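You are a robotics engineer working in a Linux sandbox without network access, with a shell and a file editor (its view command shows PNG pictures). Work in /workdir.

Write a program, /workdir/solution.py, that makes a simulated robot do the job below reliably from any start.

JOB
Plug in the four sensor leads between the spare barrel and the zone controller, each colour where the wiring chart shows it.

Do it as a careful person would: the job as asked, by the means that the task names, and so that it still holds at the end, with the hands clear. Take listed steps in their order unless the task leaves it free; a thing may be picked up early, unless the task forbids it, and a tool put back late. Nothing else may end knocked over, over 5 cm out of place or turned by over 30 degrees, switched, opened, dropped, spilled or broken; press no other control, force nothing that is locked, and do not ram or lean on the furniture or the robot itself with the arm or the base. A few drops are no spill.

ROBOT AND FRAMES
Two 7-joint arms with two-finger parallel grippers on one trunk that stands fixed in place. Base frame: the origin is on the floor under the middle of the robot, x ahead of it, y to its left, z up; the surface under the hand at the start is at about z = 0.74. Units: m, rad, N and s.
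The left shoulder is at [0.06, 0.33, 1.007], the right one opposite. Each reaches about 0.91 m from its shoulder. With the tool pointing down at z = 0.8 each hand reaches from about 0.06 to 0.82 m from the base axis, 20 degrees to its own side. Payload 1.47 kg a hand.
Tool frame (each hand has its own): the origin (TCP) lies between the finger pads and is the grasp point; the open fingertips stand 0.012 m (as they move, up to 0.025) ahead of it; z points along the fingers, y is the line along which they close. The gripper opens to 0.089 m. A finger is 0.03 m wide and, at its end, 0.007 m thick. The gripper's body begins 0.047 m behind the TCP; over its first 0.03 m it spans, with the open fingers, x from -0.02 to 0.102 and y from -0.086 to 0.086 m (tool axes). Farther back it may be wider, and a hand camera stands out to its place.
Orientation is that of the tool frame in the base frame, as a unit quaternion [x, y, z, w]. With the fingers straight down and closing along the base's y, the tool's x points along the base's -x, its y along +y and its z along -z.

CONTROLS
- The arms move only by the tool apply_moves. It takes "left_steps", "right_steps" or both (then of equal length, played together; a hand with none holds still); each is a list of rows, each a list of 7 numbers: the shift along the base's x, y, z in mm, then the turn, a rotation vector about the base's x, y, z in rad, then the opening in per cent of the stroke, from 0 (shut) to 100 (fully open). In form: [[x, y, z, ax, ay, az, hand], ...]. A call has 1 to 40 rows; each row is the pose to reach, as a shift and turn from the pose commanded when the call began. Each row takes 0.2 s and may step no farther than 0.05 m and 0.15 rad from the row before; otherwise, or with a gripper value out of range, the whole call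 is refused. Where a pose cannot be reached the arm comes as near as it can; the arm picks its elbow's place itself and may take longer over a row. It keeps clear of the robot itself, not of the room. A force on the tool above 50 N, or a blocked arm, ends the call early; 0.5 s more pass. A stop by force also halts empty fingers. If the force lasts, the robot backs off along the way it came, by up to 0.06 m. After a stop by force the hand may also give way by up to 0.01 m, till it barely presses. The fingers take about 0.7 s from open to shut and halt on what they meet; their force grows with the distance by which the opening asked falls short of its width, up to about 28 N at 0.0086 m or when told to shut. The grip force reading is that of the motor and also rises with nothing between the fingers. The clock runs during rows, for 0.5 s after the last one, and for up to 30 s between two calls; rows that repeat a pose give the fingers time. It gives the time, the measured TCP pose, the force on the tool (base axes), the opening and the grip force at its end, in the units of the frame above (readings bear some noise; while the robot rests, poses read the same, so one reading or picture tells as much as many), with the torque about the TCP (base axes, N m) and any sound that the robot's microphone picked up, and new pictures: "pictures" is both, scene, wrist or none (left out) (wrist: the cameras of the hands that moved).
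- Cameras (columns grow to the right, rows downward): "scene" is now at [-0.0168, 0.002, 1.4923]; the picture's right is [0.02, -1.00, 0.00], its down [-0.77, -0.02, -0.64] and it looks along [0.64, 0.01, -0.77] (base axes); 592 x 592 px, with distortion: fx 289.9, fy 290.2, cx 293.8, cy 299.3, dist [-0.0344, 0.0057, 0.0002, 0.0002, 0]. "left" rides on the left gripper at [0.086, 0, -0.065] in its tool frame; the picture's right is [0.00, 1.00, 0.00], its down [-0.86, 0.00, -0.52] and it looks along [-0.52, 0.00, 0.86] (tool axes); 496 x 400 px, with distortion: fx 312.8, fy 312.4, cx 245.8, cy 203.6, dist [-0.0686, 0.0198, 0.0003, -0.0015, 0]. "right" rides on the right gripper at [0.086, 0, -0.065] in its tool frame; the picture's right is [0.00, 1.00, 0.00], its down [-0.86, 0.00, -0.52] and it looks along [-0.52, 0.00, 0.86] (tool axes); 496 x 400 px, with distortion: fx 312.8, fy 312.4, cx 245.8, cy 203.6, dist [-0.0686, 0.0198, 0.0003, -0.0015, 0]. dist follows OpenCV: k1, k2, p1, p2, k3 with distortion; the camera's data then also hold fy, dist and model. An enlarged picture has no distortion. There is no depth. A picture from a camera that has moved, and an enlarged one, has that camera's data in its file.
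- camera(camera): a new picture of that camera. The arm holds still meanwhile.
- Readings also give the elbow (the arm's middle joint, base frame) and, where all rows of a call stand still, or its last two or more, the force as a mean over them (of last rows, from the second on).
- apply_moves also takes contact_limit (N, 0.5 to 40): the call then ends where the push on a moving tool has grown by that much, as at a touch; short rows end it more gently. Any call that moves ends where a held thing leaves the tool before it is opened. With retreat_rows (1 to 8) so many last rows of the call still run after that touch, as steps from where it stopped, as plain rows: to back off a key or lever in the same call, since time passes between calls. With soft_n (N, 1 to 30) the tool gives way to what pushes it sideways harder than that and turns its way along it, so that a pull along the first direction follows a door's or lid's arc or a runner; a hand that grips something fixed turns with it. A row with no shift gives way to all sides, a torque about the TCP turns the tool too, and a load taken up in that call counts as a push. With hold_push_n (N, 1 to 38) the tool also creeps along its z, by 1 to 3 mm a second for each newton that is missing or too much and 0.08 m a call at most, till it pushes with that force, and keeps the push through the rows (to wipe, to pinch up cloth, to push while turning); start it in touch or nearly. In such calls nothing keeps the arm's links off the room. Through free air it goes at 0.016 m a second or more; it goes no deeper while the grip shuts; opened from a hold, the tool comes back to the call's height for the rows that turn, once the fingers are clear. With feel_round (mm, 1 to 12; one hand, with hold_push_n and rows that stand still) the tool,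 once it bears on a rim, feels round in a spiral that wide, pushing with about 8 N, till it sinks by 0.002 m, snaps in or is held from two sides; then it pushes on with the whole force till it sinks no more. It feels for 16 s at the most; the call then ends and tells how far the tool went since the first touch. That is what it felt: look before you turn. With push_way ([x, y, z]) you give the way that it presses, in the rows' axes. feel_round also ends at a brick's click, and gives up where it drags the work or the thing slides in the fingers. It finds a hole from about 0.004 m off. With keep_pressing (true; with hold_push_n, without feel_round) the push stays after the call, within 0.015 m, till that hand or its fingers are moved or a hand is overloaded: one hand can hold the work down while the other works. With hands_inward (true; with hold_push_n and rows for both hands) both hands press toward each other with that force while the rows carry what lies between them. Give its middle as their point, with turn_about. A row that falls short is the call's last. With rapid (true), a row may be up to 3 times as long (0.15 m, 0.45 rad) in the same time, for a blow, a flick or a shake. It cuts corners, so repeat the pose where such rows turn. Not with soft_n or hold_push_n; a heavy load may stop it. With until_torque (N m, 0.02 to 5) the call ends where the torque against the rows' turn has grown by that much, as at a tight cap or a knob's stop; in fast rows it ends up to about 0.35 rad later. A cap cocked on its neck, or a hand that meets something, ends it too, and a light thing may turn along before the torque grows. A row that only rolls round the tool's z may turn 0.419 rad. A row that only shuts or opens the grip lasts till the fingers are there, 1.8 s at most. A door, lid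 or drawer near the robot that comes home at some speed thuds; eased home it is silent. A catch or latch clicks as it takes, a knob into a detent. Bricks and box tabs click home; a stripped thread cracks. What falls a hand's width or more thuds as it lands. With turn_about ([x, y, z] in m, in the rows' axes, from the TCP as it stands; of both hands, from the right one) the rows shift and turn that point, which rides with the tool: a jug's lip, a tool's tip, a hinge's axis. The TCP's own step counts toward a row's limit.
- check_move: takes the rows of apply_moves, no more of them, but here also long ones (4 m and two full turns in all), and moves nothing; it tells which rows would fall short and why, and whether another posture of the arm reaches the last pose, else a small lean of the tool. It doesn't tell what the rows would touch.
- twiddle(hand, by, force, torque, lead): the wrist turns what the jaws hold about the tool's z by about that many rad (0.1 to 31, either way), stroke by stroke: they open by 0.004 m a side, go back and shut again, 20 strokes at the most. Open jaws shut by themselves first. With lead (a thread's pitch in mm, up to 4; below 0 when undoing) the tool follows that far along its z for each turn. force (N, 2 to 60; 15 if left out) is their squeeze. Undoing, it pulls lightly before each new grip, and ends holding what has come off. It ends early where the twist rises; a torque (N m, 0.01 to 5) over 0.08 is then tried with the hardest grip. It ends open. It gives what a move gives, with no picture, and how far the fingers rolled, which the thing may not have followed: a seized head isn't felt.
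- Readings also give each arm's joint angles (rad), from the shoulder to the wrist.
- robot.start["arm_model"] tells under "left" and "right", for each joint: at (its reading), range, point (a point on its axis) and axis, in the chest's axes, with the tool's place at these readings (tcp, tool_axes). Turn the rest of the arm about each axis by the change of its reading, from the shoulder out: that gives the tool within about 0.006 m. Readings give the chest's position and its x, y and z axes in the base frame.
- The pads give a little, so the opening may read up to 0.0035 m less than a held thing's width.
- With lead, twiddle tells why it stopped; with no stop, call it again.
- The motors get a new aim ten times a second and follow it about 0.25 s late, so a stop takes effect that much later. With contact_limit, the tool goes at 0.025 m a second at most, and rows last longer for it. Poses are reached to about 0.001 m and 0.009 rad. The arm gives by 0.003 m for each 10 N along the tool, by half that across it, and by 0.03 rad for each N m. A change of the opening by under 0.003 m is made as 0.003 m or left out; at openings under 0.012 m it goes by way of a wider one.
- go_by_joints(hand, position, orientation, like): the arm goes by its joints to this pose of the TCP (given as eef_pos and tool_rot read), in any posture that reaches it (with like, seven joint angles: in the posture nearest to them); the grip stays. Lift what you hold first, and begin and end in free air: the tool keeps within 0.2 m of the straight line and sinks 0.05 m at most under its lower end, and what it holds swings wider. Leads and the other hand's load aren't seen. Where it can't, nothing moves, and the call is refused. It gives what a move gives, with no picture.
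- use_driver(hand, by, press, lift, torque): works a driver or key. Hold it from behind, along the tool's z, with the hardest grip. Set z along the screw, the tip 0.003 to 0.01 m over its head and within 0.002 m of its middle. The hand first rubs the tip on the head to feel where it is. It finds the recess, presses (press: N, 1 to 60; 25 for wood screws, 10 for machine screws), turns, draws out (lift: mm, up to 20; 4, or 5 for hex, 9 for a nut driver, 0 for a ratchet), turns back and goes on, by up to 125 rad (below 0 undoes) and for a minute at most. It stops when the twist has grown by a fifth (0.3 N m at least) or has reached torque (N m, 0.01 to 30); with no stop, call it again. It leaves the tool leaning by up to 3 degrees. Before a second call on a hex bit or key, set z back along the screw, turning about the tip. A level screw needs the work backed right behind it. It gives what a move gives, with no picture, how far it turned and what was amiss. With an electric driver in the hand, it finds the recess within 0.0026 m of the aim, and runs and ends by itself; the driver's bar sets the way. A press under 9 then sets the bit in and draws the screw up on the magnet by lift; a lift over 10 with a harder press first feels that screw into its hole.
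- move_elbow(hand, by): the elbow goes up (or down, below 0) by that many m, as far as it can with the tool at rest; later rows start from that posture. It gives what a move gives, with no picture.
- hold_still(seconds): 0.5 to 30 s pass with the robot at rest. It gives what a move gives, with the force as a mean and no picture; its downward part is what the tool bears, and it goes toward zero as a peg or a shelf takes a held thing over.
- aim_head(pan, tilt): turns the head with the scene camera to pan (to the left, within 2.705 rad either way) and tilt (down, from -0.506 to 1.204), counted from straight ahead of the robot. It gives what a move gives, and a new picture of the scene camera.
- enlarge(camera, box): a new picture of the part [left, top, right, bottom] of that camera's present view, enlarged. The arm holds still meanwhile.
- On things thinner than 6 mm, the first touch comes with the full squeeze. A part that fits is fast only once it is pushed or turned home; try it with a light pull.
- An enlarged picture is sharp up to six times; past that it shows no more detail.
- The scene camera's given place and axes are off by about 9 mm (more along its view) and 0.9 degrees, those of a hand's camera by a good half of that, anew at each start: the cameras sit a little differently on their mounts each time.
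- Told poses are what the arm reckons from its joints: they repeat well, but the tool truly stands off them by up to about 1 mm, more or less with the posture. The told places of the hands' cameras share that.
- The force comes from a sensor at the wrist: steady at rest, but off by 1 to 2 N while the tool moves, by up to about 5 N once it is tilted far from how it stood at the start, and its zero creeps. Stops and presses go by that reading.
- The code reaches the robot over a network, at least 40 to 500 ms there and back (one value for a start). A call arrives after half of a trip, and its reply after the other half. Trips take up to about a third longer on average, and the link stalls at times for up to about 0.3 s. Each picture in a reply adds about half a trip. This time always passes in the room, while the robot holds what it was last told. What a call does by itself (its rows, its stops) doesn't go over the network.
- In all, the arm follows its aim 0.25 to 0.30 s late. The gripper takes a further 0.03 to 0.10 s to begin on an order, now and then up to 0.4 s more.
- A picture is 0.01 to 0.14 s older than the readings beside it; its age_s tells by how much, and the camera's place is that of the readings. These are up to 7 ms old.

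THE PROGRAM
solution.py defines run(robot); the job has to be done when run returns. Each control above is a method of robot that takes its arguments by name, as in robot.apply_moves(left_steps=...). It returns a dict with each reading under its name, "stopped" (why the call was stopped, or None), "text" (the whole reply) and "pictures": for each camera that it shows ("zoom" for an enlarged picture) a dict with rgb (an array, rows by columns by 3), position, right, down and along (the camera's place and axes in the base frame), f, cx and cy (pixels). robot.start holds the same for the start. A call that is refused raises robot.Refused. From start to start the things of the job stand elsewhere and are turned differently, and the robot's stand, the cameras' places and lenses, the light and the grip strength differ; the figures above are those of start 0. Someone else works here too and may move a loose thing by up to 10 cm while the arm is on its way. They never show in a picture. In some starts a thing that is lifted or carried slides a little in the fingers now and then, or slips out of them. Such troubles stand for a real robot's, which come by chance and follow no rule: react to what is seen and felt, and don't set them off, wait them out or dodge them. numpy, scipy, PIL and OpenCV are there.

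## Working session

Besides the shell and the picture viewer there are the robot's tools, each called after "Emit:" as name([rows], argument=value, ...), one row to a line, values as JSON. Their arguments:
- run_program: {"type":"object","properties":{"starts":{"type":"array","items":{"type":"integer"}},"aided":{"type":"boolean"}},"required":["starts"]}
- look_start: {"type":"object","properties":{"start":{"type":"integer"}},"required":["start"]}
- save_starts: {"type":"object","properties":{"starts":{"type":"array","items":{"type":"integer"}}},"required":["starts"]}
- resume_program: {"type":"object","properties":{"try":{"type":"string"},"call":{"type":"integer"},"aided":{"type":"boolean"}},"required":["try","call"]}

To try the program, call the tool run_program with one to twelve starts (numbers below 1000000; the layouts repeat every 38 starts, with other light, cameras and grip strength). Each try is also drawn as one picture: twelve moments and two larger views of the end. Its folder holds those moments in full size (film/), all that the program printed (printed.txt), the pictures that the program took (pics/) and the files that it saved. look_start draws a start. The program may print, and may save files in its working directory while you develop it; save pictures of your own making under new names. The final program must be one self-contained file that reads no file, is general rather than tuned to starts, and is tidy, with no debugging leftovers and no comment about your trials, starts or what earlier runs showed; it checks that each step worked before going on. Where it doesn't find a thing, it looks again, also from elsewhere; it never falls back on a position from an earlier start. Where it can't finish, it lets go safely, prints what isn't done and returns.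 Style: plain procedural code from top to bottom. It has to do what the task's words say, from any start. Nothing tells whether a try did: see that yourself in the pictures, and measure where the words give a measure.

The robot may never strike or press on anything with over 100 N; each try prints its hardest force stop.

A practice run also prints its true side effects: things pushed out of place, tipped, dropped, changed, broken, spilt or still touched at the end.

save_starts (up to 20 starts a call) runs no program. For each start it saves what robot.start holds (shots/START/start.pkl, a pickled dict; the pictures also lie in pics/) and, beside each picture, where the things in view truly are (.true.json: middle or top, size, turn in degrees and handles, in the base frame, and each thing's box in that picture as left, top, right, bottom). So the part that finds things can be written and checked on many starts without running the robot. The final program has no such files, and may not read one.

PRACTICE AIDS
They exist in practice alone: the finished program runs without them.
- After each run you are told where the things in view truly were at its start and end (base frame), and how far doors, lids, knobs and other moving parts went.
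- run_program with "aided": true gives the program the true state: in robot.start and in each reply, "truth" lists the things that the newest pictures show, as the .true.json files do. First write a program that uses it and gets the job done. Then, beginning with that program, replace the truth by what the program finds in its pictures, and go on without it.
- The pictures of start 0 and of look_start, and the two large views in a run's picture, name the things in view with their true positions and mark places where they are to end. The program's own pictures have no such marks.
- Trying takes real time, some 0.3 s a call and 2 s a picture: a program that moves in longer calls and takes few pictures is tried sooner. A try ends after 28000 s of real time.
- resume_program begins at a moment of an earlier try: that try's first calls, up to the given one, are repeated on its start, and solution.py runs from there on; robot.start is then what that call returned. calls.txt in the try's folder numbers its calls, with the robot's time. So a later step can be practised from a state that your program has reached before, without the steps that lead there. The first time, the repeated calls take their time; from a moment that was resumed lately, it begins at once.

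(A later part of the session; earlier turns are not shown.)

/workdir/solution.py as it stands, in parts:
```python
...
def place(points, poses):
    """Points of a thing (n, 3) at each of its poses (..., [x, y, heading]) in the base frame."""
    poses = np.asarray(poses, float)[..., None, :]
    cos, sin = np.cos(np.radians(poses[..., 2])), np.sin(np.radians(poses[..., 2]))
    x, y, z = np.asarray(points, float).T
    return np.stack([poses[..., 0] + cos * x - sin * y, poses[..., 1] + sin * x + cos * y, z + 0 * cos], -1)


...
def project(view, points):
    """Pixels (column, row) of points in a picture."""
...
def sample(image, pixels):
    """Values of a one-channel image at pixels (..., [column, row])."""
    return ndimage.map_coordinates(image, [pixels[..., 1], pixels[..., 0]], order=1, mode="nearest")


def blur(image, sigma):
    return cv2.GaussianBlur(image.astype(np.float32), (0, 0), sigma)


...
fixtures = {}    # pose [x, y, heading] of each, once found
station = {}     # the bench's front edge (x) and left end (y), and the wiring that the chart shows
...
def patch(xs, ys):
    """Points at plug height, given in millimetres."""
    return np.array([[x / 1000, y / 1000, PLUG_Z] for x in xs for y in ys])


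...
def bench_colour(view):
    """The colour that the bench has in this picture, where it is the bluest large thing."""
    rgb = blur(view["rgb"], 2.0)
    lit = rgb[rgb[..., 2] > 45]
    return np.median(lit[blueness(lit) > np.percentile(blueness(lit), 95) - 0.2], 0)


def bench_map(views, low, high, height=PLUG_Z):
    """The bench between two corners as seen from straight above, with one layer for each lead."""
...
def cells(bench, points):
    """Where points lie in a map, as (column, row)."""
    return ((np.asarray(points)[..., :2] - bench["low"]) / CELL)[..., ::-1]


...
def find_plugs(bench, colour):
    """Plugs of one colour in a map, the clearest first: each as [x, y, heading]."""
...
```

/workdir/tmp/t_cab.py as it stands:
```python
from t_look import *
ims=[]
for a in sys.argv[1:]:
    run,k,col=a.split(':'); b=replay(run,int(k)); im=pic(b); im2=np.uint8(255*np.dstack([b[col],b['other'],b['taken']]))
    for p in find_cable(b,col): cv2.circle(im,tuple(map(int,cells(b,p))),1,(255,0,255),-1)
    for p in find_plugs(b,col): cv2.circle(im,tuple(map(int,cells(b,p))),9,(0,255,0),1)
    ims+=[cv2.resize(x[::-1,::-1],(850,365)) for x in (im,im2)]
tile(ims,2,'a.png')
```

```bash
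cd /workdir; sha1sum solution.py; for d in runs/045_*; do echo "$d printed: $(wc -c < $d/printed.txt) bytes; $(grep -ci 'not done' $d/printed.txt) not-done; thud $(grep -ci thud $d/calls.txt); snap $(grep -ci snap $d/calls.txt); feel $(grep -c feel_round $d/calls.txt)"; done; ls runs/045_start12572; head -c 1500 runs/045_start12572/calls.txt; echo; cat runs/045_start12572/printed.txt
```

```text
8587cb11ad7bbeea0ab15be2158b6663be141a47  solution.py
runs/045_start12572 printed: 0 bytes; 0 not-done; thud 0; snap 0; feel 0
runs/045_start142569 printed: 0 bytes; 0 not-done; thud 0; snap 0; feel 0
runs/045_start23642 printed: 0 bytes; 0 not-done; thud 0; snap 0; feel 0
runs/045_start271176 printed: 0 bytes; 0 not-done; thud 0; snap 0; feel 0
runs/045_start285777 printed: 0 bytes; 0 not-done; thud 0; snap 0; feel 0
runs/045_start327147 printed: 0 bytes; 0 not-done; thud 0; snap 0; feel 0
runs/045_start438980 printed: 0 bytes; 0 not-done; thud 0; snap 0; feel 0
runs/045_start508779 printed: 0 bytes; 0 not-done; thud 0; snap 0; feel 0
runs/045_start512734 printed: 0 bytes; 0 not-done; thud 0; snap 0; feel 0
runs/045_start681844 printed: 0 bytes; 0 not-done; thud 0; snap 0; feel 0
runs/045_start76847 printed: 0 bytes; 0 not-done; thud 0; snap 0; feel 0
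runs/045_start86856 printed: 0 bytes; 0 not-done; thud 0; snap 0; feel 0
calls.txt
film
film.png
pics
printed.txt
solution.py
1 1.9 s apply_moves
2 4.9 s apply_moves
3 6.3 s aim_head
4 11.7 s apply_moves
5 12.0 s camera
6 15.3 s apply_moves
7 15.7 s camera
8 18.5 s apply_moves
9 20.8 s apply_moves
10 25.7 s apply_moves
11 26.0 s camera
12 29.3 s apply_moves
13 29.6 s camera
14 32.6 s apply_moves
15 34.9 s apply_moves
16 35.2 s enlarge
17 35.7 s enlarge
18 36.2 s enlarge
19 41.1 s apply_moves
20 44.0 s apply_moves
21 44.4 s camera
22 45.8 s apply_moves
23 49.4 s apply_moves
24 52.3 s apply_moves
25 53.6 s apply_moves
26 57.9 s apply_moves
27 70.8 s apply_moves
28 83.0 s apply_moves
29 87.7 s apply_moves
30 92.4 s apply_moves
31 94.1 s apply_moves
32 97.0 s apply_moves
33 97.3 s enlarge
34 97.8 s enlarge
35 99.6 s apply_moves
36 101.6 s apply_moves
37 104.5 s apply_moves
38 106.4 s apply_moves
39 106.7 s enlarge
40 107.2 s enlarge
41 112.9 s apply_moves
42 117.0 s apply_moves
43 117.2 s camera
44 118.5 s apply_moves
45 122.0 s apply_moves
46 125.0 s apply_moves
47 126.3 s apply_moves
48 130.4 s apply_moves
49 130.8 s check_move
50 135.0 s apply_moves
51 141.0 s apply_moves
52 147.7 s apply_moves
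53 151.4 s apply_moves
54 151.8 s camera
55 153.1 s apply_moves
56 156.6 s apply_moves
57 159.5 s apply_moves
58 160.7 s apply_moves
59 164.8 s apply_moves
60 175.3 s apply_moves
61 179.8 s apply_moves
62 184.3 s apply_moves
63 188.6 s apply_moves
64 191.0 s apply_moves
65 193.0 s apply_moves
66 196.5 s apply_moves
67 197.9 s apply_moves
68 199.5 s apply_moves
69 201.0 s apply_moves
70 202.4 s apply_moves
71 2
```

View /workdir/runs/045_start12572/film.png

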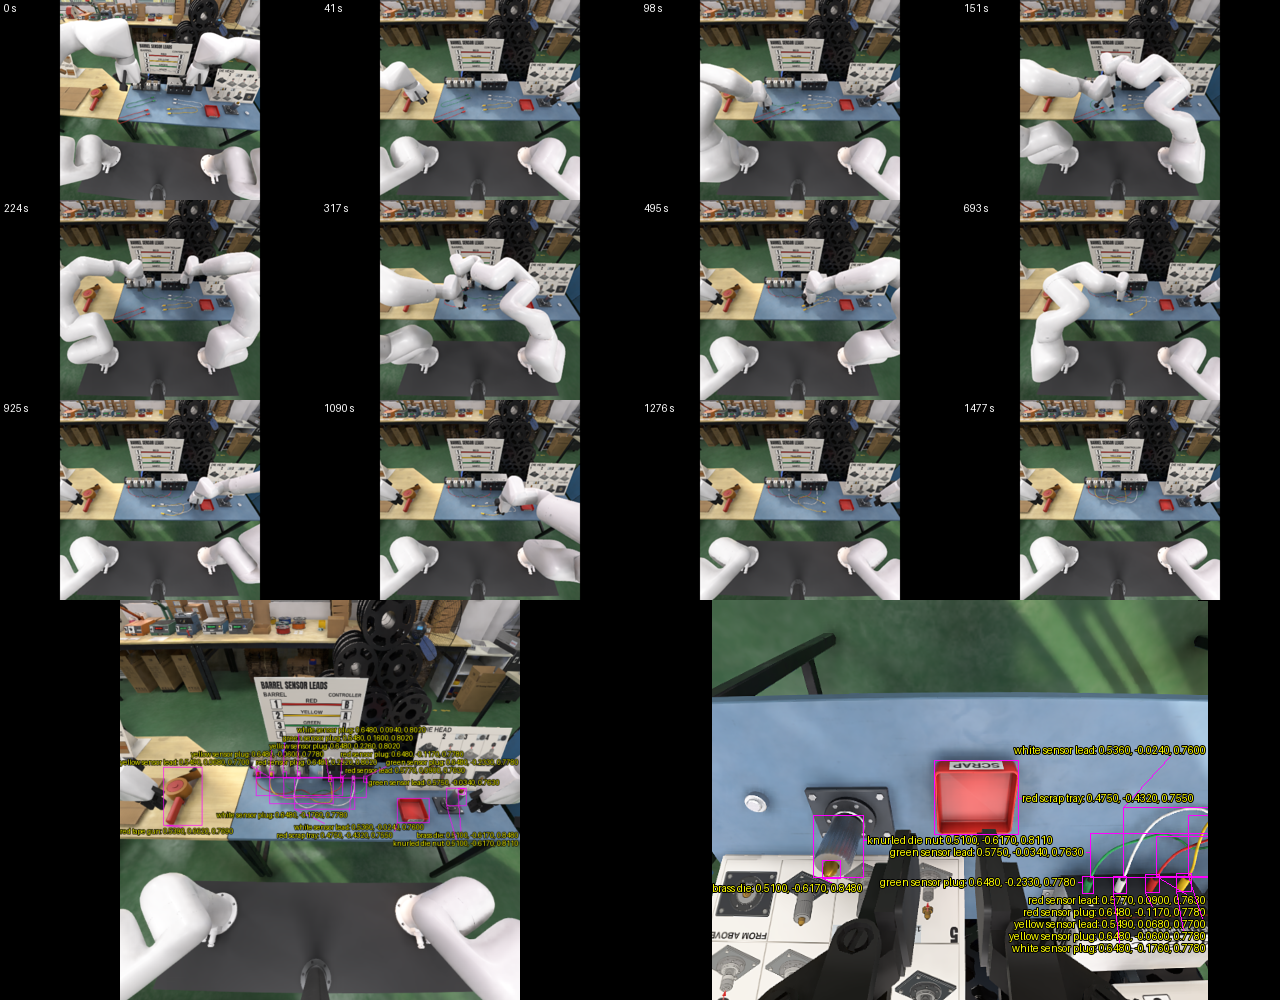

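```bash
cd /workdir; ls runs/045_start12572/pics | grep -v json | tr '\n' ' '; echo; grep enlarge runs/045_start12572/calls.txt | tr '\n' ';'; echo; for d in runs/045_*; do echo "$d $(grep -c enlarge $d/calls.txt)"; done
```

```text
000_left.png 000_right.png 000_scene.png 003_scene.png 006_left.png 008_left.png 014_right.png 016_right.png 020_zoom.png 021_zoom.png 022_zoom.png 026_left.png 043_zoom.png 044_zoom.png 051_zoom.png 052_zoom.png 056_right.png 071_left.png 124_zoom.png 125_zoom.png 128_right.png 142_left.png 145_left.png 193_zoom.png 194_zoom.png 197_left.png 209_right.png 223_zoom.png 224_zoom.png 229_right.png 233_zoom.png 234_zoom.png 239_right.png 241_right.png 250_zoom.png 251_zoom.png 256_right.png 269_zoom.png 270_zoom.png 277_zoom.png 278_zoom.png 281_left.png 293_right.png 306_zoom.png 307_zoom.png 311_right.png 316_zoom.png 317_zoom.png 320_right.png 322_right.png 335_zoom.png 336_zoom.png 341_zoom.png 342_zoom.png 346_right.png 360_zoom.png 361_zoom.png 367_zoom.png 368_zoom.png 371_left.png 374_zoom.png 375_zoom.png 378_right.png 380_right.png 393_zoom.png 394_zoom.png 400_zoom.png 401_zoom.png 404_right.png 417_zoom.png 418_zoom.png 424_zoom.png 425_zoom.png 429_right.png 440_left.png 485_zoom.png 486_zoom.png 491_right.png 503_zoom.png 504_zoom.png 511_zoom.png 512_zoom.png 515_right.png 526_left.png 529_left.png 593_zoom.png 594_zoom.png 
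16 35.2 s enlarge;17 35.7 s enlarge;18 36.2 s enlarge;33 97.3 s enlarge;34 97.8 s enlarge;39 106.7 s enlarge;40 107.2 s enlarge;99 253.3 s enlarge;100 253.8 s enlarge;160 398.2 s enlarge;161 398.7 s enlarge;187 479.8 s enlarge;188 480.2 s enlarge;196 509.0 s enlarge;197 509.7 s enlarge;212 548.9 s enlarge;213 549.5 s enlarge;229 617.0 s enlarge;230 617.5 s enlarge;236 631.7 s enlarge;237 632.1 s enlarge;263 705.9 s enlarge;264 706.4 s enlarge;272 734.5 s enlarge;273 735.0 s enlarge;290 800.3 s enlarge;291 800.8 s enlarge;296 810.1 s enlarge;297 810.6 s enlarge;313 880.4 s enlarge;314 880.8 s enlarge;320 895.2 s enlarge;321 895.7 s enlarge;327 910.5 s enlarge;328 910.9 s enlarge;345 970.6 s enlarge;346 971.0 s enlarge;351 979.2 s enlarge;352 979.7 s enlarge;367 1040.0 s enlarge;368 1040.4 s enlarge;374 1054.3 s enlarge;375 1054.8 s enlarge;433 1194.8 s enlarge;434 1195.4 s enlarge;450 1260.3 s enlarge;451 1260.8 s enlarge;457 1276.3 s enlarge;458 1276.8 s enlarge;537 1476.5 s enlarge;538 1477.0 s enlarge;
runs/045_start12572 51
runs/045_start142569 17
runs/045_start23642 25
runs/045_start271176 23
runs/045_start285777 29
runs/045_start327147 23
runs/045_start438980 19
runs/045_start508779 21
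runs/045_start512734 21
runs/045_start681844 15
runs/045_start76847 21
runs/045_start86856 15
```

```bash
cd /workdir; python3 - <<'E'
from PIL import Image, ImageDraw
d='runs/045_start12572/pics/'
ns=[193,223,233,250,277,306,316,341,367,374,400,424]
W,H=400,300
sheet=Image.new('RGB',(W*4,H*3))
for i,n in enumerate(ns):
    im=Image.open(d+f'{n:03d}_zoom.png').convert('RGB'); im.thumbnail((W,H))
    ImageDraw.Draw(im).text((4,4),str(n),fill=(255,255,0))
    sheet.paste(im,((i%4)*W,(i//4)*H))
sheet.save('tmp/v12572.png')
E
```

```text
(no output)
```

View /workdir/tmp/v12572.png

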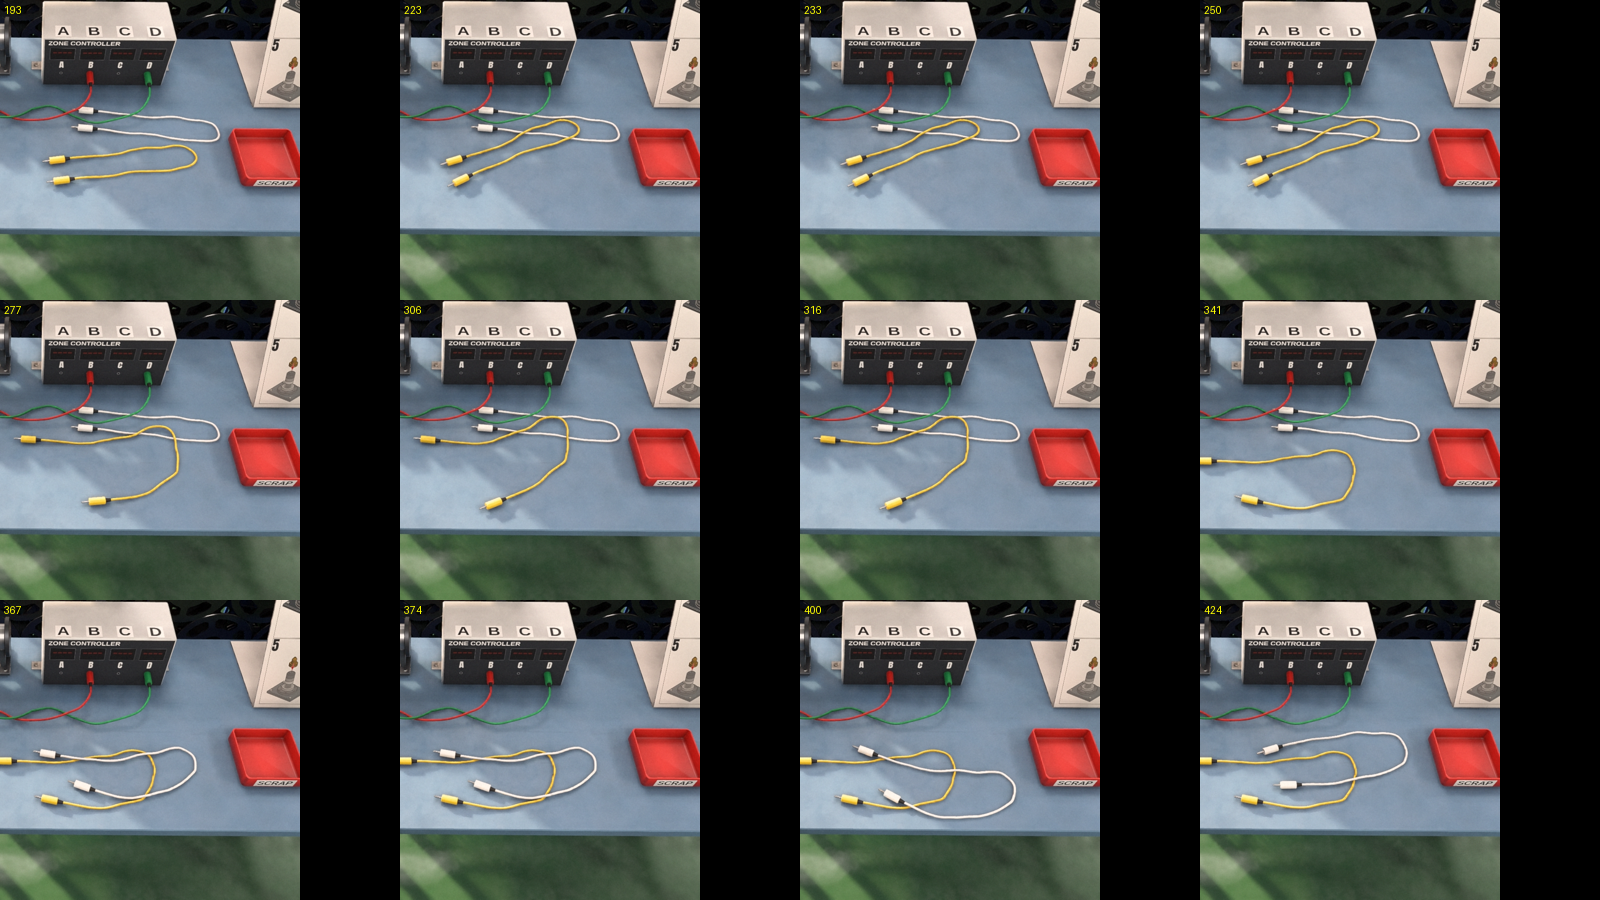

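```bash
cd /workdir; python3 - <<'E'
from PIL import Image, ImageDraw
d='runs/045_start12572/pics/'
ns=['197_left','209_right','229_right','239_right','241_right','281_left','293_right','311_right','371_left']
W,H=496,400
sheet=Image.new('RGB',(W*3,H*3))
for i,n in enumerate(ns):
    im=Image.open(d+n+'.png').convert('RGB')
    ImageDraw.Draw(im).text((4,4),n,fill=(255,0,255))
    sheet.paste(im,((i%3)*W,(i//3)*H))
sheet.save('tmp/v12572h.png')
E
cat runs/045_start12572/pics/209_right.json; ls tmp/*.py src; sed -n 160,212p runs/045_start12572/calls.txt | tr '\n' ';'
```

```text
{"position": [0.4361, -0.1581, 0.9047], "right": [-0.9847, -0.1743, 0.0007], "down": [-0.1389, 0.7863, 0.6019], "along": [-0.1054, 0.5926, -0.7985], "f": 312.8, "cx": 245.8, "cy": 203.6, "fy": 312.4, "dist": [-0.0686, 0.0198, 0.0003, -0.0015, 0], "model": "radial", "age_s": 0.101}tmp/col.py
tmp/data.py
tmp/e1.py
tmp/e10.py
tmp/e11.py
tmp/e12.py
tmp/e2.py
tmp/e20.py
tmp/e21.py
tmp/e22.py
tmp/e23.py
tmp/e3.py
tmp/e4.py
tmp/e9.py
tmp/ed.py
tmp/fing.py
tmp/geo.py
tmp/kin.py
tmp/lib0.py
tmp/mk_resume.py
tmp/mont.py
tmp/replay.py
tmp/solution_044.py
tmp/stats.py
tmp/t_132.py
tmp/t_45.py
tmp/t_all.py
tmp/t_all2.py
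tmp/t_blank.py
tmp/t_cab.py
tmp/t_cal.py
tmp/t_cal2.py
tmp/t_cal3.py
tmp/t_cast.py
tmp/t_cmp.py
tmp/t_cmp2.py
tmp/t_cr.py
tmp/t_dir.py
tmp/t_fing.py
tmp/t_fix.py
tmp/t_fix2.py
tmp/t_foot.py
tmp/t_h.py
tmp/t_held.py
tmp/t_land.py
tmp/t_lay.py
tmp/t_lays.py
tmp/t_lift.py
tmp/t_look.py
tmp/t_look2.py
tmp/t_look3.py
tmp/t_low.py
tmp/t_pl2.py
tmp/t_pl3.py
tmp/t_plan.py
tmp/t_plug.py
tmp/t_post.py
tmp/t_press.py
tmp/t_r.py
tmp/t_seat.py
tmp/t_sock.py
tmp/t_st.py
tmp/t_tray.py
tmp/t_tray2.py
tmp/t_tri.py
tmp/t_under.py
tmp/t_w.py
tmp/t_white.py
tmp/t_x.py
tmp/tile.py
tmp/tri.py

src:
dev_a.py
dev_b.py
dev_c.py
dev_d.py
dev_e.py
dev_f.py
dev_s.py
p1_geom.py
p2_fix.py
p3_cal.py
p4_leads.py
p5_move.py
p6_act.py
p7_plan.py
160 398.2 s enlarge;161 398.7 s enlarge;162 404.3 s apply_moves;163 408.6 s apply_moves;164 408.9 s camera;165 410.1 s apply_moves;166 413.8 s apply_moves;167 416.6 s apply_moves;168 417.9 s apply_moves;169 422.0 s apply_moves;170 422.3 s check_move;171 427.9 s apply_moves;172 433.1 s apply_moves;173 438.4 s apply_moves;174 442.0 s apply_moves;175 442.3 s camera;176 445.2 s apply_moves;177 450.5 s apply_moves;178 455.7 s apply_moves;179 456.8 s apply_moves;180 462.5 s apply_moves;181 465.9 s apply_moves;182 468.8 s apply_moves;183 470.1 s apply_moves;184 472.2 s apply_moves;185 475.4 s apply_moves;186 479.4 s apply_moves;187 479.8 s enlarge;188 480.2 s enlarge;189 486.8 s apply_moves;190 491.6 s apply_moves;191 495.3 s apply_moves;192 495.7 s camera;193 498.7 s apply_moves;194 503.7 s apply_moves;195 508.6 s apply_moves;196 509.0 s enlarge;197 509.7 s enlarge;198 515.2 s apply_moves;199 519.1 s apply_moves;200 522.4 s apply_moves;201 522.7 s camera;202 525.8 s apply_moves;203 526.1 s camera;204 527.4 s apply_moves;205 531.0 s apply_moves;206 533.8 s apply_moves;207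 534.9 s apply_moves;208 537.0 s apply_moves;209 539.3 s apply_moves;210 544.0 s apply_moves;211 548.5 s apply_moves;212 548.9 s enlarge;
```

View /workdir/tmp/v12572h.png

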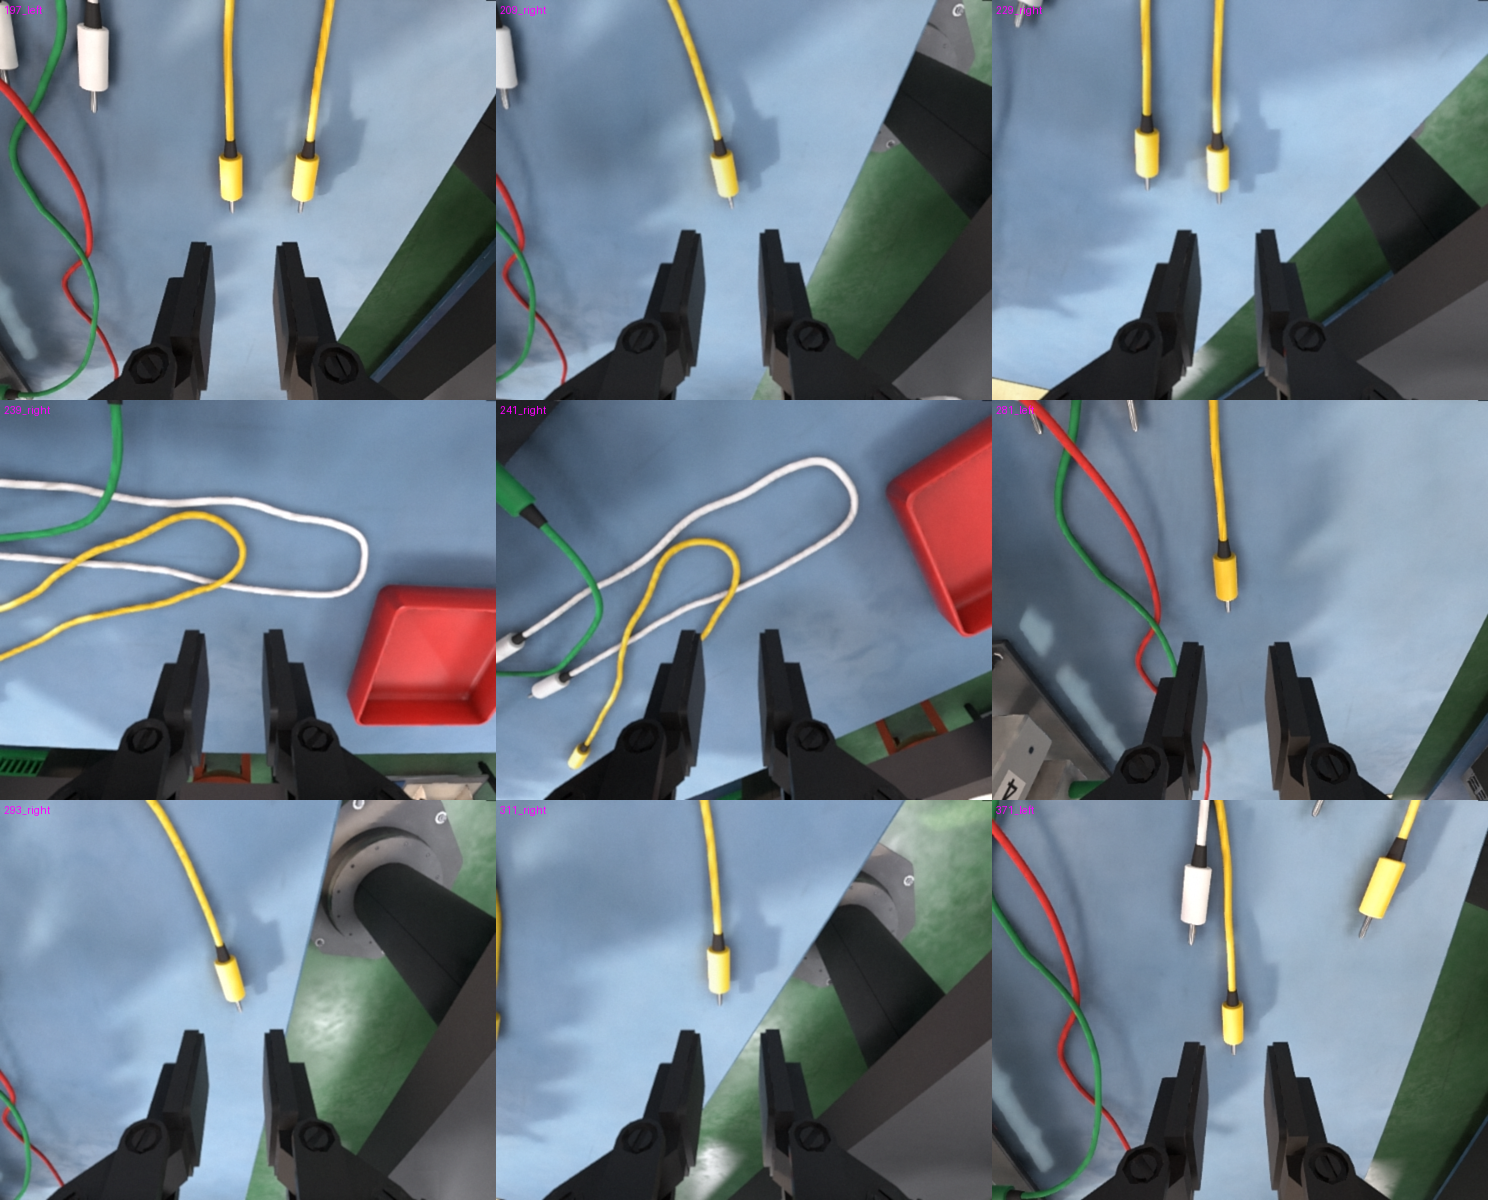

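```bash
cd /workdir; cat > tmp/t_sun.py <<'E'
import sys, json, numpy as np, cv2
from PIL import Image
sys.path.insert(0,'/workdir')
import solution as S
d='runs/045_start12572/pics/'
def load(n):
    v=json.load(open(d+n+'.json')); v={k:(np.array(x) if isinstance(x,list) else x) for k,x in v.items()}
    v['rgb']=np.array(Image.open(d+n+'.png').convert('RGB')); return v
S.fixtures.update(barrel=np.array([0.661,0.193,0.]),controller=np.array([0.661,-0.147,0.]))
S.station.update(edge=0.33,end=0.45)
rows=[]
for n in ['197_left','209_right','229_right','281_left','293_right','311_right','371_left']:
    v=load(n)
    c=v['position']+v['along']*(S.PLUG_Z-v['position'][2])/v['along'][2]
    b=S.bench_map([v],c[:2]-0.1,c[:2]+0.1)
    pl=S.find_plugs(b,'yellow')
    print(n,'bench',S.bench_colour(v),'plugs',np.round(pl,3).tolist(), 'max yellow', S.blur(b['yellow'],3.5).max().round(2))
    rgb=cv2.remap(v['rgb'],S.project(v,b['points']).astype(np.float32),None,cv2.INTER_LINEAR)
    g=lambda a:np.repeat(np.uint8(np.clip(a,0,1)*255)[...,None],3,2)
    rows.append(np.vstack([x[:200,:200] for x in (rgb,g(b['yellow']),g(b['white']),g(b['taken']))]))
    m=(rgb[...,0]>230)&(rgb[...,2]<190); m=cv2.erode(np.uint8(m),np.ones((7,7)))>0
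    if m.any():
        t=np.median(b['tint'][m],0); a,bb=t[0]-t[1],t[1]-t[2]
        print('   body rgb',np.median(rgb[m],0),'hue',np.degrees(np.arctan2(bb,a)).round(),'strength',np.hypot(a,bb).round(2))
Image.fromarray(np.hstack(rows)).save('tmp/v_sun.png')
E
python3 tmp/t_sun.py
```

```text
197_left bench [124.93156 145.91702 168.3186 ] plugs [[0.472, -0.051, 95.0]] max yellow 0.78
   body rgb [255. 252. 135.] hue 78.0 strength 0.76
209_right bench [122.15356 146.27014 174.17976] plugs [] max yellow 0.63
229_right bench [133.12604 159.58078 189.99985] plugs [] max yellow 0.71
   body rgb [247.  225.5 102.5] hue 74.0 strength 0.96
281_left bench [121.468376 141.98958  164.1001  ] plugs [[0.517, 0.003, 81.0]] max yellow 0.93
   body rgb [255. 208.  68.] hue 74.0 strength 1.25
293_right bench [136.4493  163.01465 193.40457] plugs [] max yellow 0.62
311_right bench [132.90886 159.2046  189.70499] plugs [] max yellow 0.52
371_left bench [127.059746 146.8251   169.02922 ] plugs [[0.468, 0.047, 85.0]] max yellow 0.74
   body rgb [255. 255. 151.] hue 78.0 strength 0.66
```

View /workdir/tmp/v_sun.png

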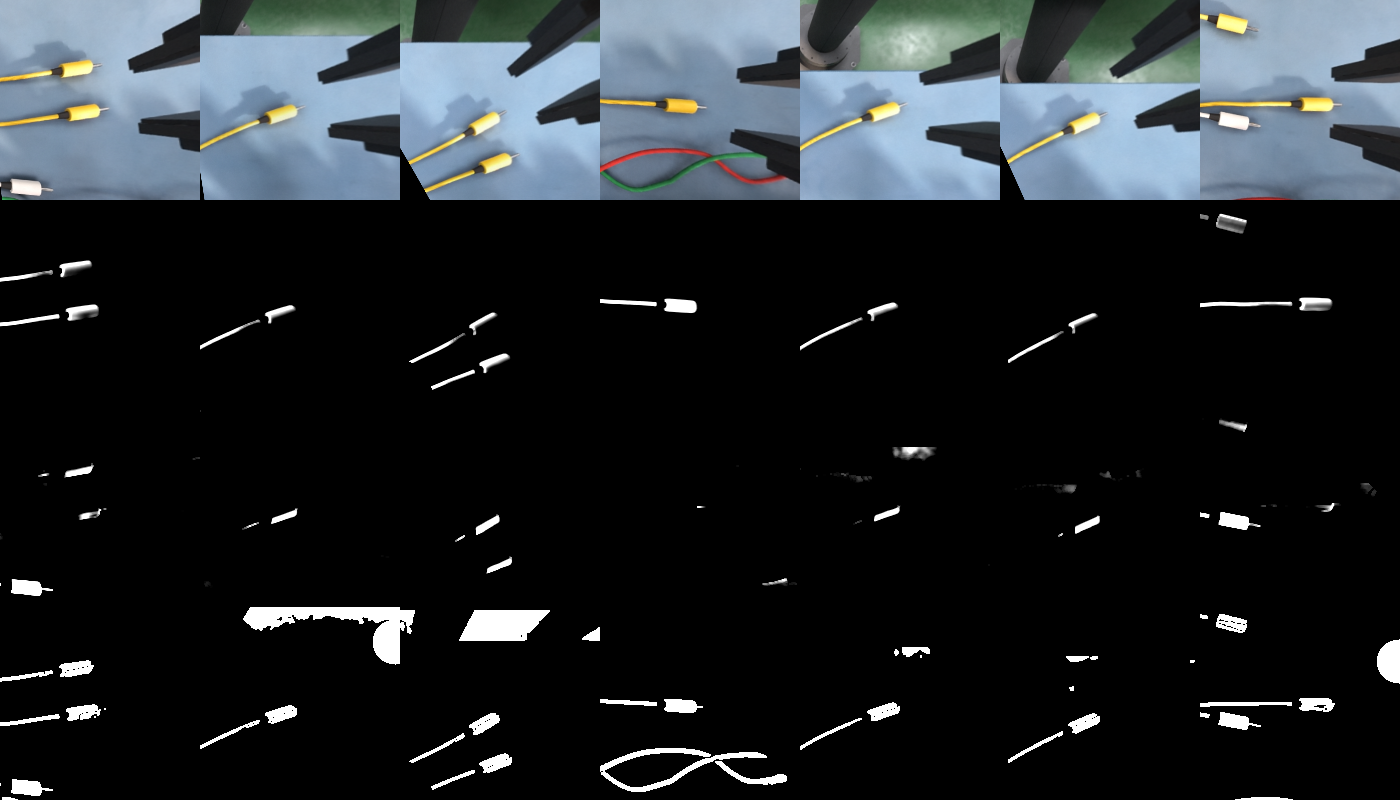

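```bash
cd /workdir; ls runs | sed 's/_.*//' | uniq -c | tail -20; ls runs/043_start*/ | head -20; sed -n 1,60p tmp/t_all2.py; sed -n 1,60p tmp/replay.py; nproc
```

```text
      1 025
      1 026
     10 027
      2 028
     12 029
     12 030
      1 031
      1 032
     12 033
      1 034
     12 035
      2 036
      1 037
     12 038
     12 039
      3 041
     12 042
     12 043
     12 044
     12 045
runs/043_start101/:
calls.txt
film.png
log.txt
maps.png
press.pkl
printed.txt
solution.py
state0.pkl
state1.pkl
state2.pkl
state3.pkl
state4.pkl
state5.pkl
state6.pkl
state7.pkl
state8.pkl

runs/043_start102/:
calls.txt
from t_cab import *
ims=[]
for s in range(24,38):
    v=load(f'../shots/{s}/pics/000_scene.png'); c,m=find_fixture(v,'controller'); b_,m2=find_fixture(v,'barrel')
    if m<m2 and m<.6: c=b_-[0,.342,0]
    x,y=np.meshgrid(np.arange(c[0]+.03,c[0]-.36,-.001),np.arange(c[1]+.62,c[1]-.3,-.001),indexing='ij')
    px=project(v,np.stack([x,y,0*x+PLUG_Z],-1)).astype(np.float32); im=cv2.remap(v['rgb'],px,None,cv2.INTER_CUBIC)
    q=lambda p:(int((c[1]+.62-p[1])*1000),int((c[0]+.03-p[0])*1000))
    cv2.line(im,(0,95),(2000,95),(0,0,0),1); cv2.line(im,(0,30),(2000,30),(255,255,255),1)
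    for sg in (1,-1): cv2.circle(im,q([.06,.33*sg]),680,(255,0,255) if sg>0 else (0,255,255),2)
    cv2.putText(im,str(s),(5,im.shape[0]-6),0,1.3,(255,0,0),3); ims.append(im)
tile(ims,3,'a.png',.55)
from data import *
import time,sys,re
for f in sorted(glob.glob('/workdir/src/p?_*.py')): exec(open(f).read())
CC=dict(zip(COLOURS,((255,0,0),(255,255,0),(0,255,0),(255,255,255))))
def replay(run,k):
    """map k of a run; sets the state too"""
    d=f'/workdir/runs/{run}/'; S=pickle.load(open(d+f'state{k}.pkl','rb')); fixtures.update(S['fixtures']); station.update(S['station'])
    plugged.clear(); plugged.update(S['plugged']); setbacks[:]=S['setbacks']; landings[:]=S['landings']; tries.clear(); tries.update({(globals().get(a,a),c):n for (a,c),n in S['tries'].items()})
    z=sorted(glob.glob(d+'pics/*_zoom.png'),key=lambda f:int(os.path.basename(f).split('_')[0]))[1:]
    n=S.get('nz',2*k+3)-3; face=max(p[0] for p in fixtures.values())
    return bench_map([corrected(load(f),S['head']) for f in z[n:n+2]],(station['edge']-.03,fixtures['controller'][1]-.3),(face+.05,fixtures['barrel'][1]+.33))
def pic(b): return np.ascontiguousarray(np.clip(np.exp(b['tint'])*[90,125,160],0,255).astype(np.uint8))
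2
```

```bash
cd /workdir; cat > tmp/t_sun2.py <<'E'
exec(open('tmp/t_sun.py').read().split('rows=[]')[0])
for n,(x0,x1,y) in {'209_right':(212,246,175),'311_right':(210,244,170),'197_left':(290,324,178),'371_left':(186,220,95)}.items():
    v=load(n); bc=S.bench_colour(v); print(n,'max',v['rgb'].reshape(-1,3).max(0),bc.round())
    for x in range(x0,x1,3):
        p=S.blur(v['rgb'],0.6)[y,x]; t=np.log((p+6)/(bc+6)); a,b=t[0]-t[1],t[1]-t[2]
        print('  ',x,p.round(),'a %.2f b %.2f hue %.0f'%(a,b,np.degrees(np.arctan2(b,a))))
E
python3 tmp/t_sun2.py
```

```text
209_right max [244 243 238] [122. 146. 174.]
   212 [139. 152. 162.] a 0.09 b 0.11 hue 51
   215 [135. 143. 147.] a 0.12 b 0.14 hue 49
   218 [191. 190. 168.] a 0.18 b 0.29 hue 59
   221 [239. 240. 200.] a 0.17 b 0.34 hue 64
   224 [239. 241. 192.] a 0.17 b 0.39 hue 67
   227 [239. 238. 160.] a 0.18 b 0.55 hue 72
   230 [239. 228. 121.] a 0.22 b 0.78 hue 74
   233 [237. 213.  89.] a 0.28 b 1.00 hue 74
   236 [229. 196.  56.] a 0.32 b 1.34 hue 76
   239 [182. 158.  79.] a 0.31 b 0.83 hue 70
   242 [ 88.  98. 111.] a 0.07 b 0.05 hue 36
   245 [ 88. 105. 128.] a -0.00 b -0.01 hue -95
311_right max [255 255 250] [133. 159. 190.]
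   210 [153. 160. 161.] a 0.13 b 0.16 hue 52
   213 [246. 248. 222.] a 0.17 b 0.28 hue 59
   216 [250. 252. 222.] a 0.17 b 0.29 hue 60
   219 [250. 251. 212.] a 0.17 b 0.33 hue 63
   222 [250. 251. 185.] a 0.17 b 0.47 hue 70
   225 [252. 245. 144.] a 0.20 b 0.68 hue 74
   228 [251. 229.  97.] a 0.26 b 1.00 hue 75
   231 [238. 207.  73.] a 0.31 b 1.16 hue 75
   234 [131. 126. 102.] a 0.21 b 0.37 hue 60
   237 [ 97. 112. 135.] a 0.04 b -0.01 hue -8
   240 [109. 128. 152.] a 0.02 b 0.00 hue 11
   243 [121. 143. 170.] a 0.01 b 0.01 hue 35
197_left max [255 255 249] [125. 146. 168.]
   290 [125. 126. 124.] a 0.14 b 0.15 hue 46
   293 [184. 177. 138.] a 0.18 b 0.38 hue 64
   296 [255. 254. 184.] a 0.15 b 0.46 hue 72
   299 [255. 255. 180.] a 0.15 b 0.47 hue 73
   302 [255. 255. 165.] a 0.15 b 0.56 hue 75
   305 [255. 252. 137.] a 0.16 b 0.73 hue 78
   308 [255. 238. 106.] a 0.22 b 0.91 hue 77
   311 [253. 211.  66.] a 0.33 b 1.24 hue 75
   314 [235. 191.  73.] a 0.35 b 1.05 hue 72
   317 [110. 112. 114.] a 0.13 b 0.12 hue 43
   320 [101. 115. 135.] a 0.02 b -0.02 hue -34
   323 [106. 123. 144.] a 0.01 b -0.01 hue -57
371_left max [255 255 255] [127. 147. 169.]
   186 [ 93. 106. 123.] a 0.02 b -0.00 hue -13
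   189 [103. 107. 118.] a 0.11 b 0.04 hue 22
   192 [251. 238. 232.] a 0.19 b 0.16 hue 40
   195 [255. 253. 246.] a 0.15 b 0.16 hue 48
   198 [255. 255. 254.] a 0.14 b 0.14 hue 45
   201 [255. 255. 255.] a 0.14 b 0.14 hue 44
   204 [254. 255. 254.] a 0.14 b 0.14 hue 45
   207 [255. 255. 251.] a 0.14 b 0.15 hue 47
   210 [255. 248. 241.] a 0.16 b 0.16 hue 45
   213 [249. 237. 227.] a 0.19 b 0.18 hue 43
   216 [160. 155. 155.] a 0.16 b 0.14 hue 40
   219 [ 78.  87. 100.] a 0.03 b 0.00 hue 3
```

```bash
cd /workdir; cat > tmp/t_sun3.py <<'E'
import sys, json, glob, pickle, numpy as np, cv2
from PIL import Image
from multiprocessing import Pool
sys.path.insert(0,'/workdir')
import solution as S
cv2.setNumThreads(1)
def load(f):
    v=json.load(open(f[:-4]+'.json')); v={k:(np.array(x) if isinstance(x,list) else x) for k,x in v.items()}
    v['rgb']=np.array(Image.open(f).convert('RGB')); return v
S.station.update(edge=-1,end=2)
def one(f):
    v=load(f)
    if abs(v['position'][2]-0.908)>0.012 or v['along'][2]>-0.75: return []
    c=v['position']+v['along']*(S.PLUG_Z-v['position'][2])/v['along'][2]
    b=S.bench_map([v],c[:2]-0.09,c[:2]+0.09); out=[]
    rgb=cv2.remap(S.blur(v['rgb'],0.6),S.project(v,b['points']).astype(np.float32),None,cv2.INTER_LINEAR)
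    for col in S.PALE:
        for p in S.find_plugs(b,col):
            px=S.cells(b,S.place(S.patch(range(-9,10,2),range(-4,5,2)),p))
            bb=S.sample(b['tint'][...,1]-b['tint'][...,2],px); g=S.sample(rgb[...,1],px)
            out.append((f,col,p,bb,g,v['rgb'][...,1].max()))
    return out
if __name__=='__main__':
    fs=[f for r in ('038','039','042','043','044','045') for f in sorted(glob.glob(f'runs/{r}_*/pics/*.png')) if f.endswith(('left.png','right.png'))]
    with Pool(2) as P: res=sum(P.map(one,fs,chunksize=8),[])
    pickle.dump(res,open('tmp/sun3.pkl','wb')); print(len(fs),len(res))
    for col in S.PALE:
        R=[r for r in res if r[1]==col]
        gl=[r for r in R if (r[4]>0.94*max(r[5],235)).mean()>0.2]
        print(col,len(R),'with glare',len(gl))
        print(' b in glare: median pct',np.percentile([np.median(r[3][r[4]>0.94*max(r[5],235)]) for r in gl],[0,1,5,25,50,75,95,99,100]).round(2))
        print(' b in glare: 90% pct',np.percentile([np.percentile(r[3][r[4]>0.94*max(r[5],235)],90) for r in gl],[0,1,5,25,50,75,95,99,100]).round(2))
        print(' b in glare: 10% pct',np.percentile([np.percentile(r[3][r[4]>0.94*max(r[5],235)],10) for r in gl],[0,1,5,25,50,75,95,99,100]).round(2))
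        print(' picture max',np.percentile([r[5] for r in R],[0,1,5,25,50,75,100]))
        print(' plateau',np.percentile([r[4].max() for r in gl],[0,1,5,25,50,75,100]))
E
time python3 tmp/t_sun3.py
```

```text
472 241
yellow 115 with glare 6
 b in glare: median pct [0.68 0.68 0.68 0.72 0.84 0.93 1.06 1.09 1.09]
 b in glare: 90% pct [0.81 0.81 0.82 0.84 0.87 0.95 1.11 1.15 1.15]
 b in glare: 10% pct [0.51 0.52 0.55 0.68 0.81 0.87 0.99 1.02 1.02]
 picture max [195.  195.7 207.  232.  247.  255.  255. ]
 plateau [237.91323853 238.14662094 239.0801506  243.5388031  247.02059174
 253.13805771 254.98439026]
white 126 with glare 86
 b in glare: median pct [0.09 0.1  0.1  0.13 0.15 0.16 0.18 0.2  0.32]
 b in glare: 90% pct [0.12 0.12 0.12 0.15 0.16 0.17 0.18 0.23 0.45]
 b in glare: 10% pct [0.09 0.09 0.1  0.13 0.15 0.16 0.18 0.2  0.3 ]
 picture max [199.  210.  221.5 240.  251.5 255.  255. ]
 plateau [223.72874451 223.80906754 228.6948204  242.06051254 251.25457001
 254.95249939 254.99969482]
real	0m11.675s
user	0m19.562s
sys	0m1.896s
```

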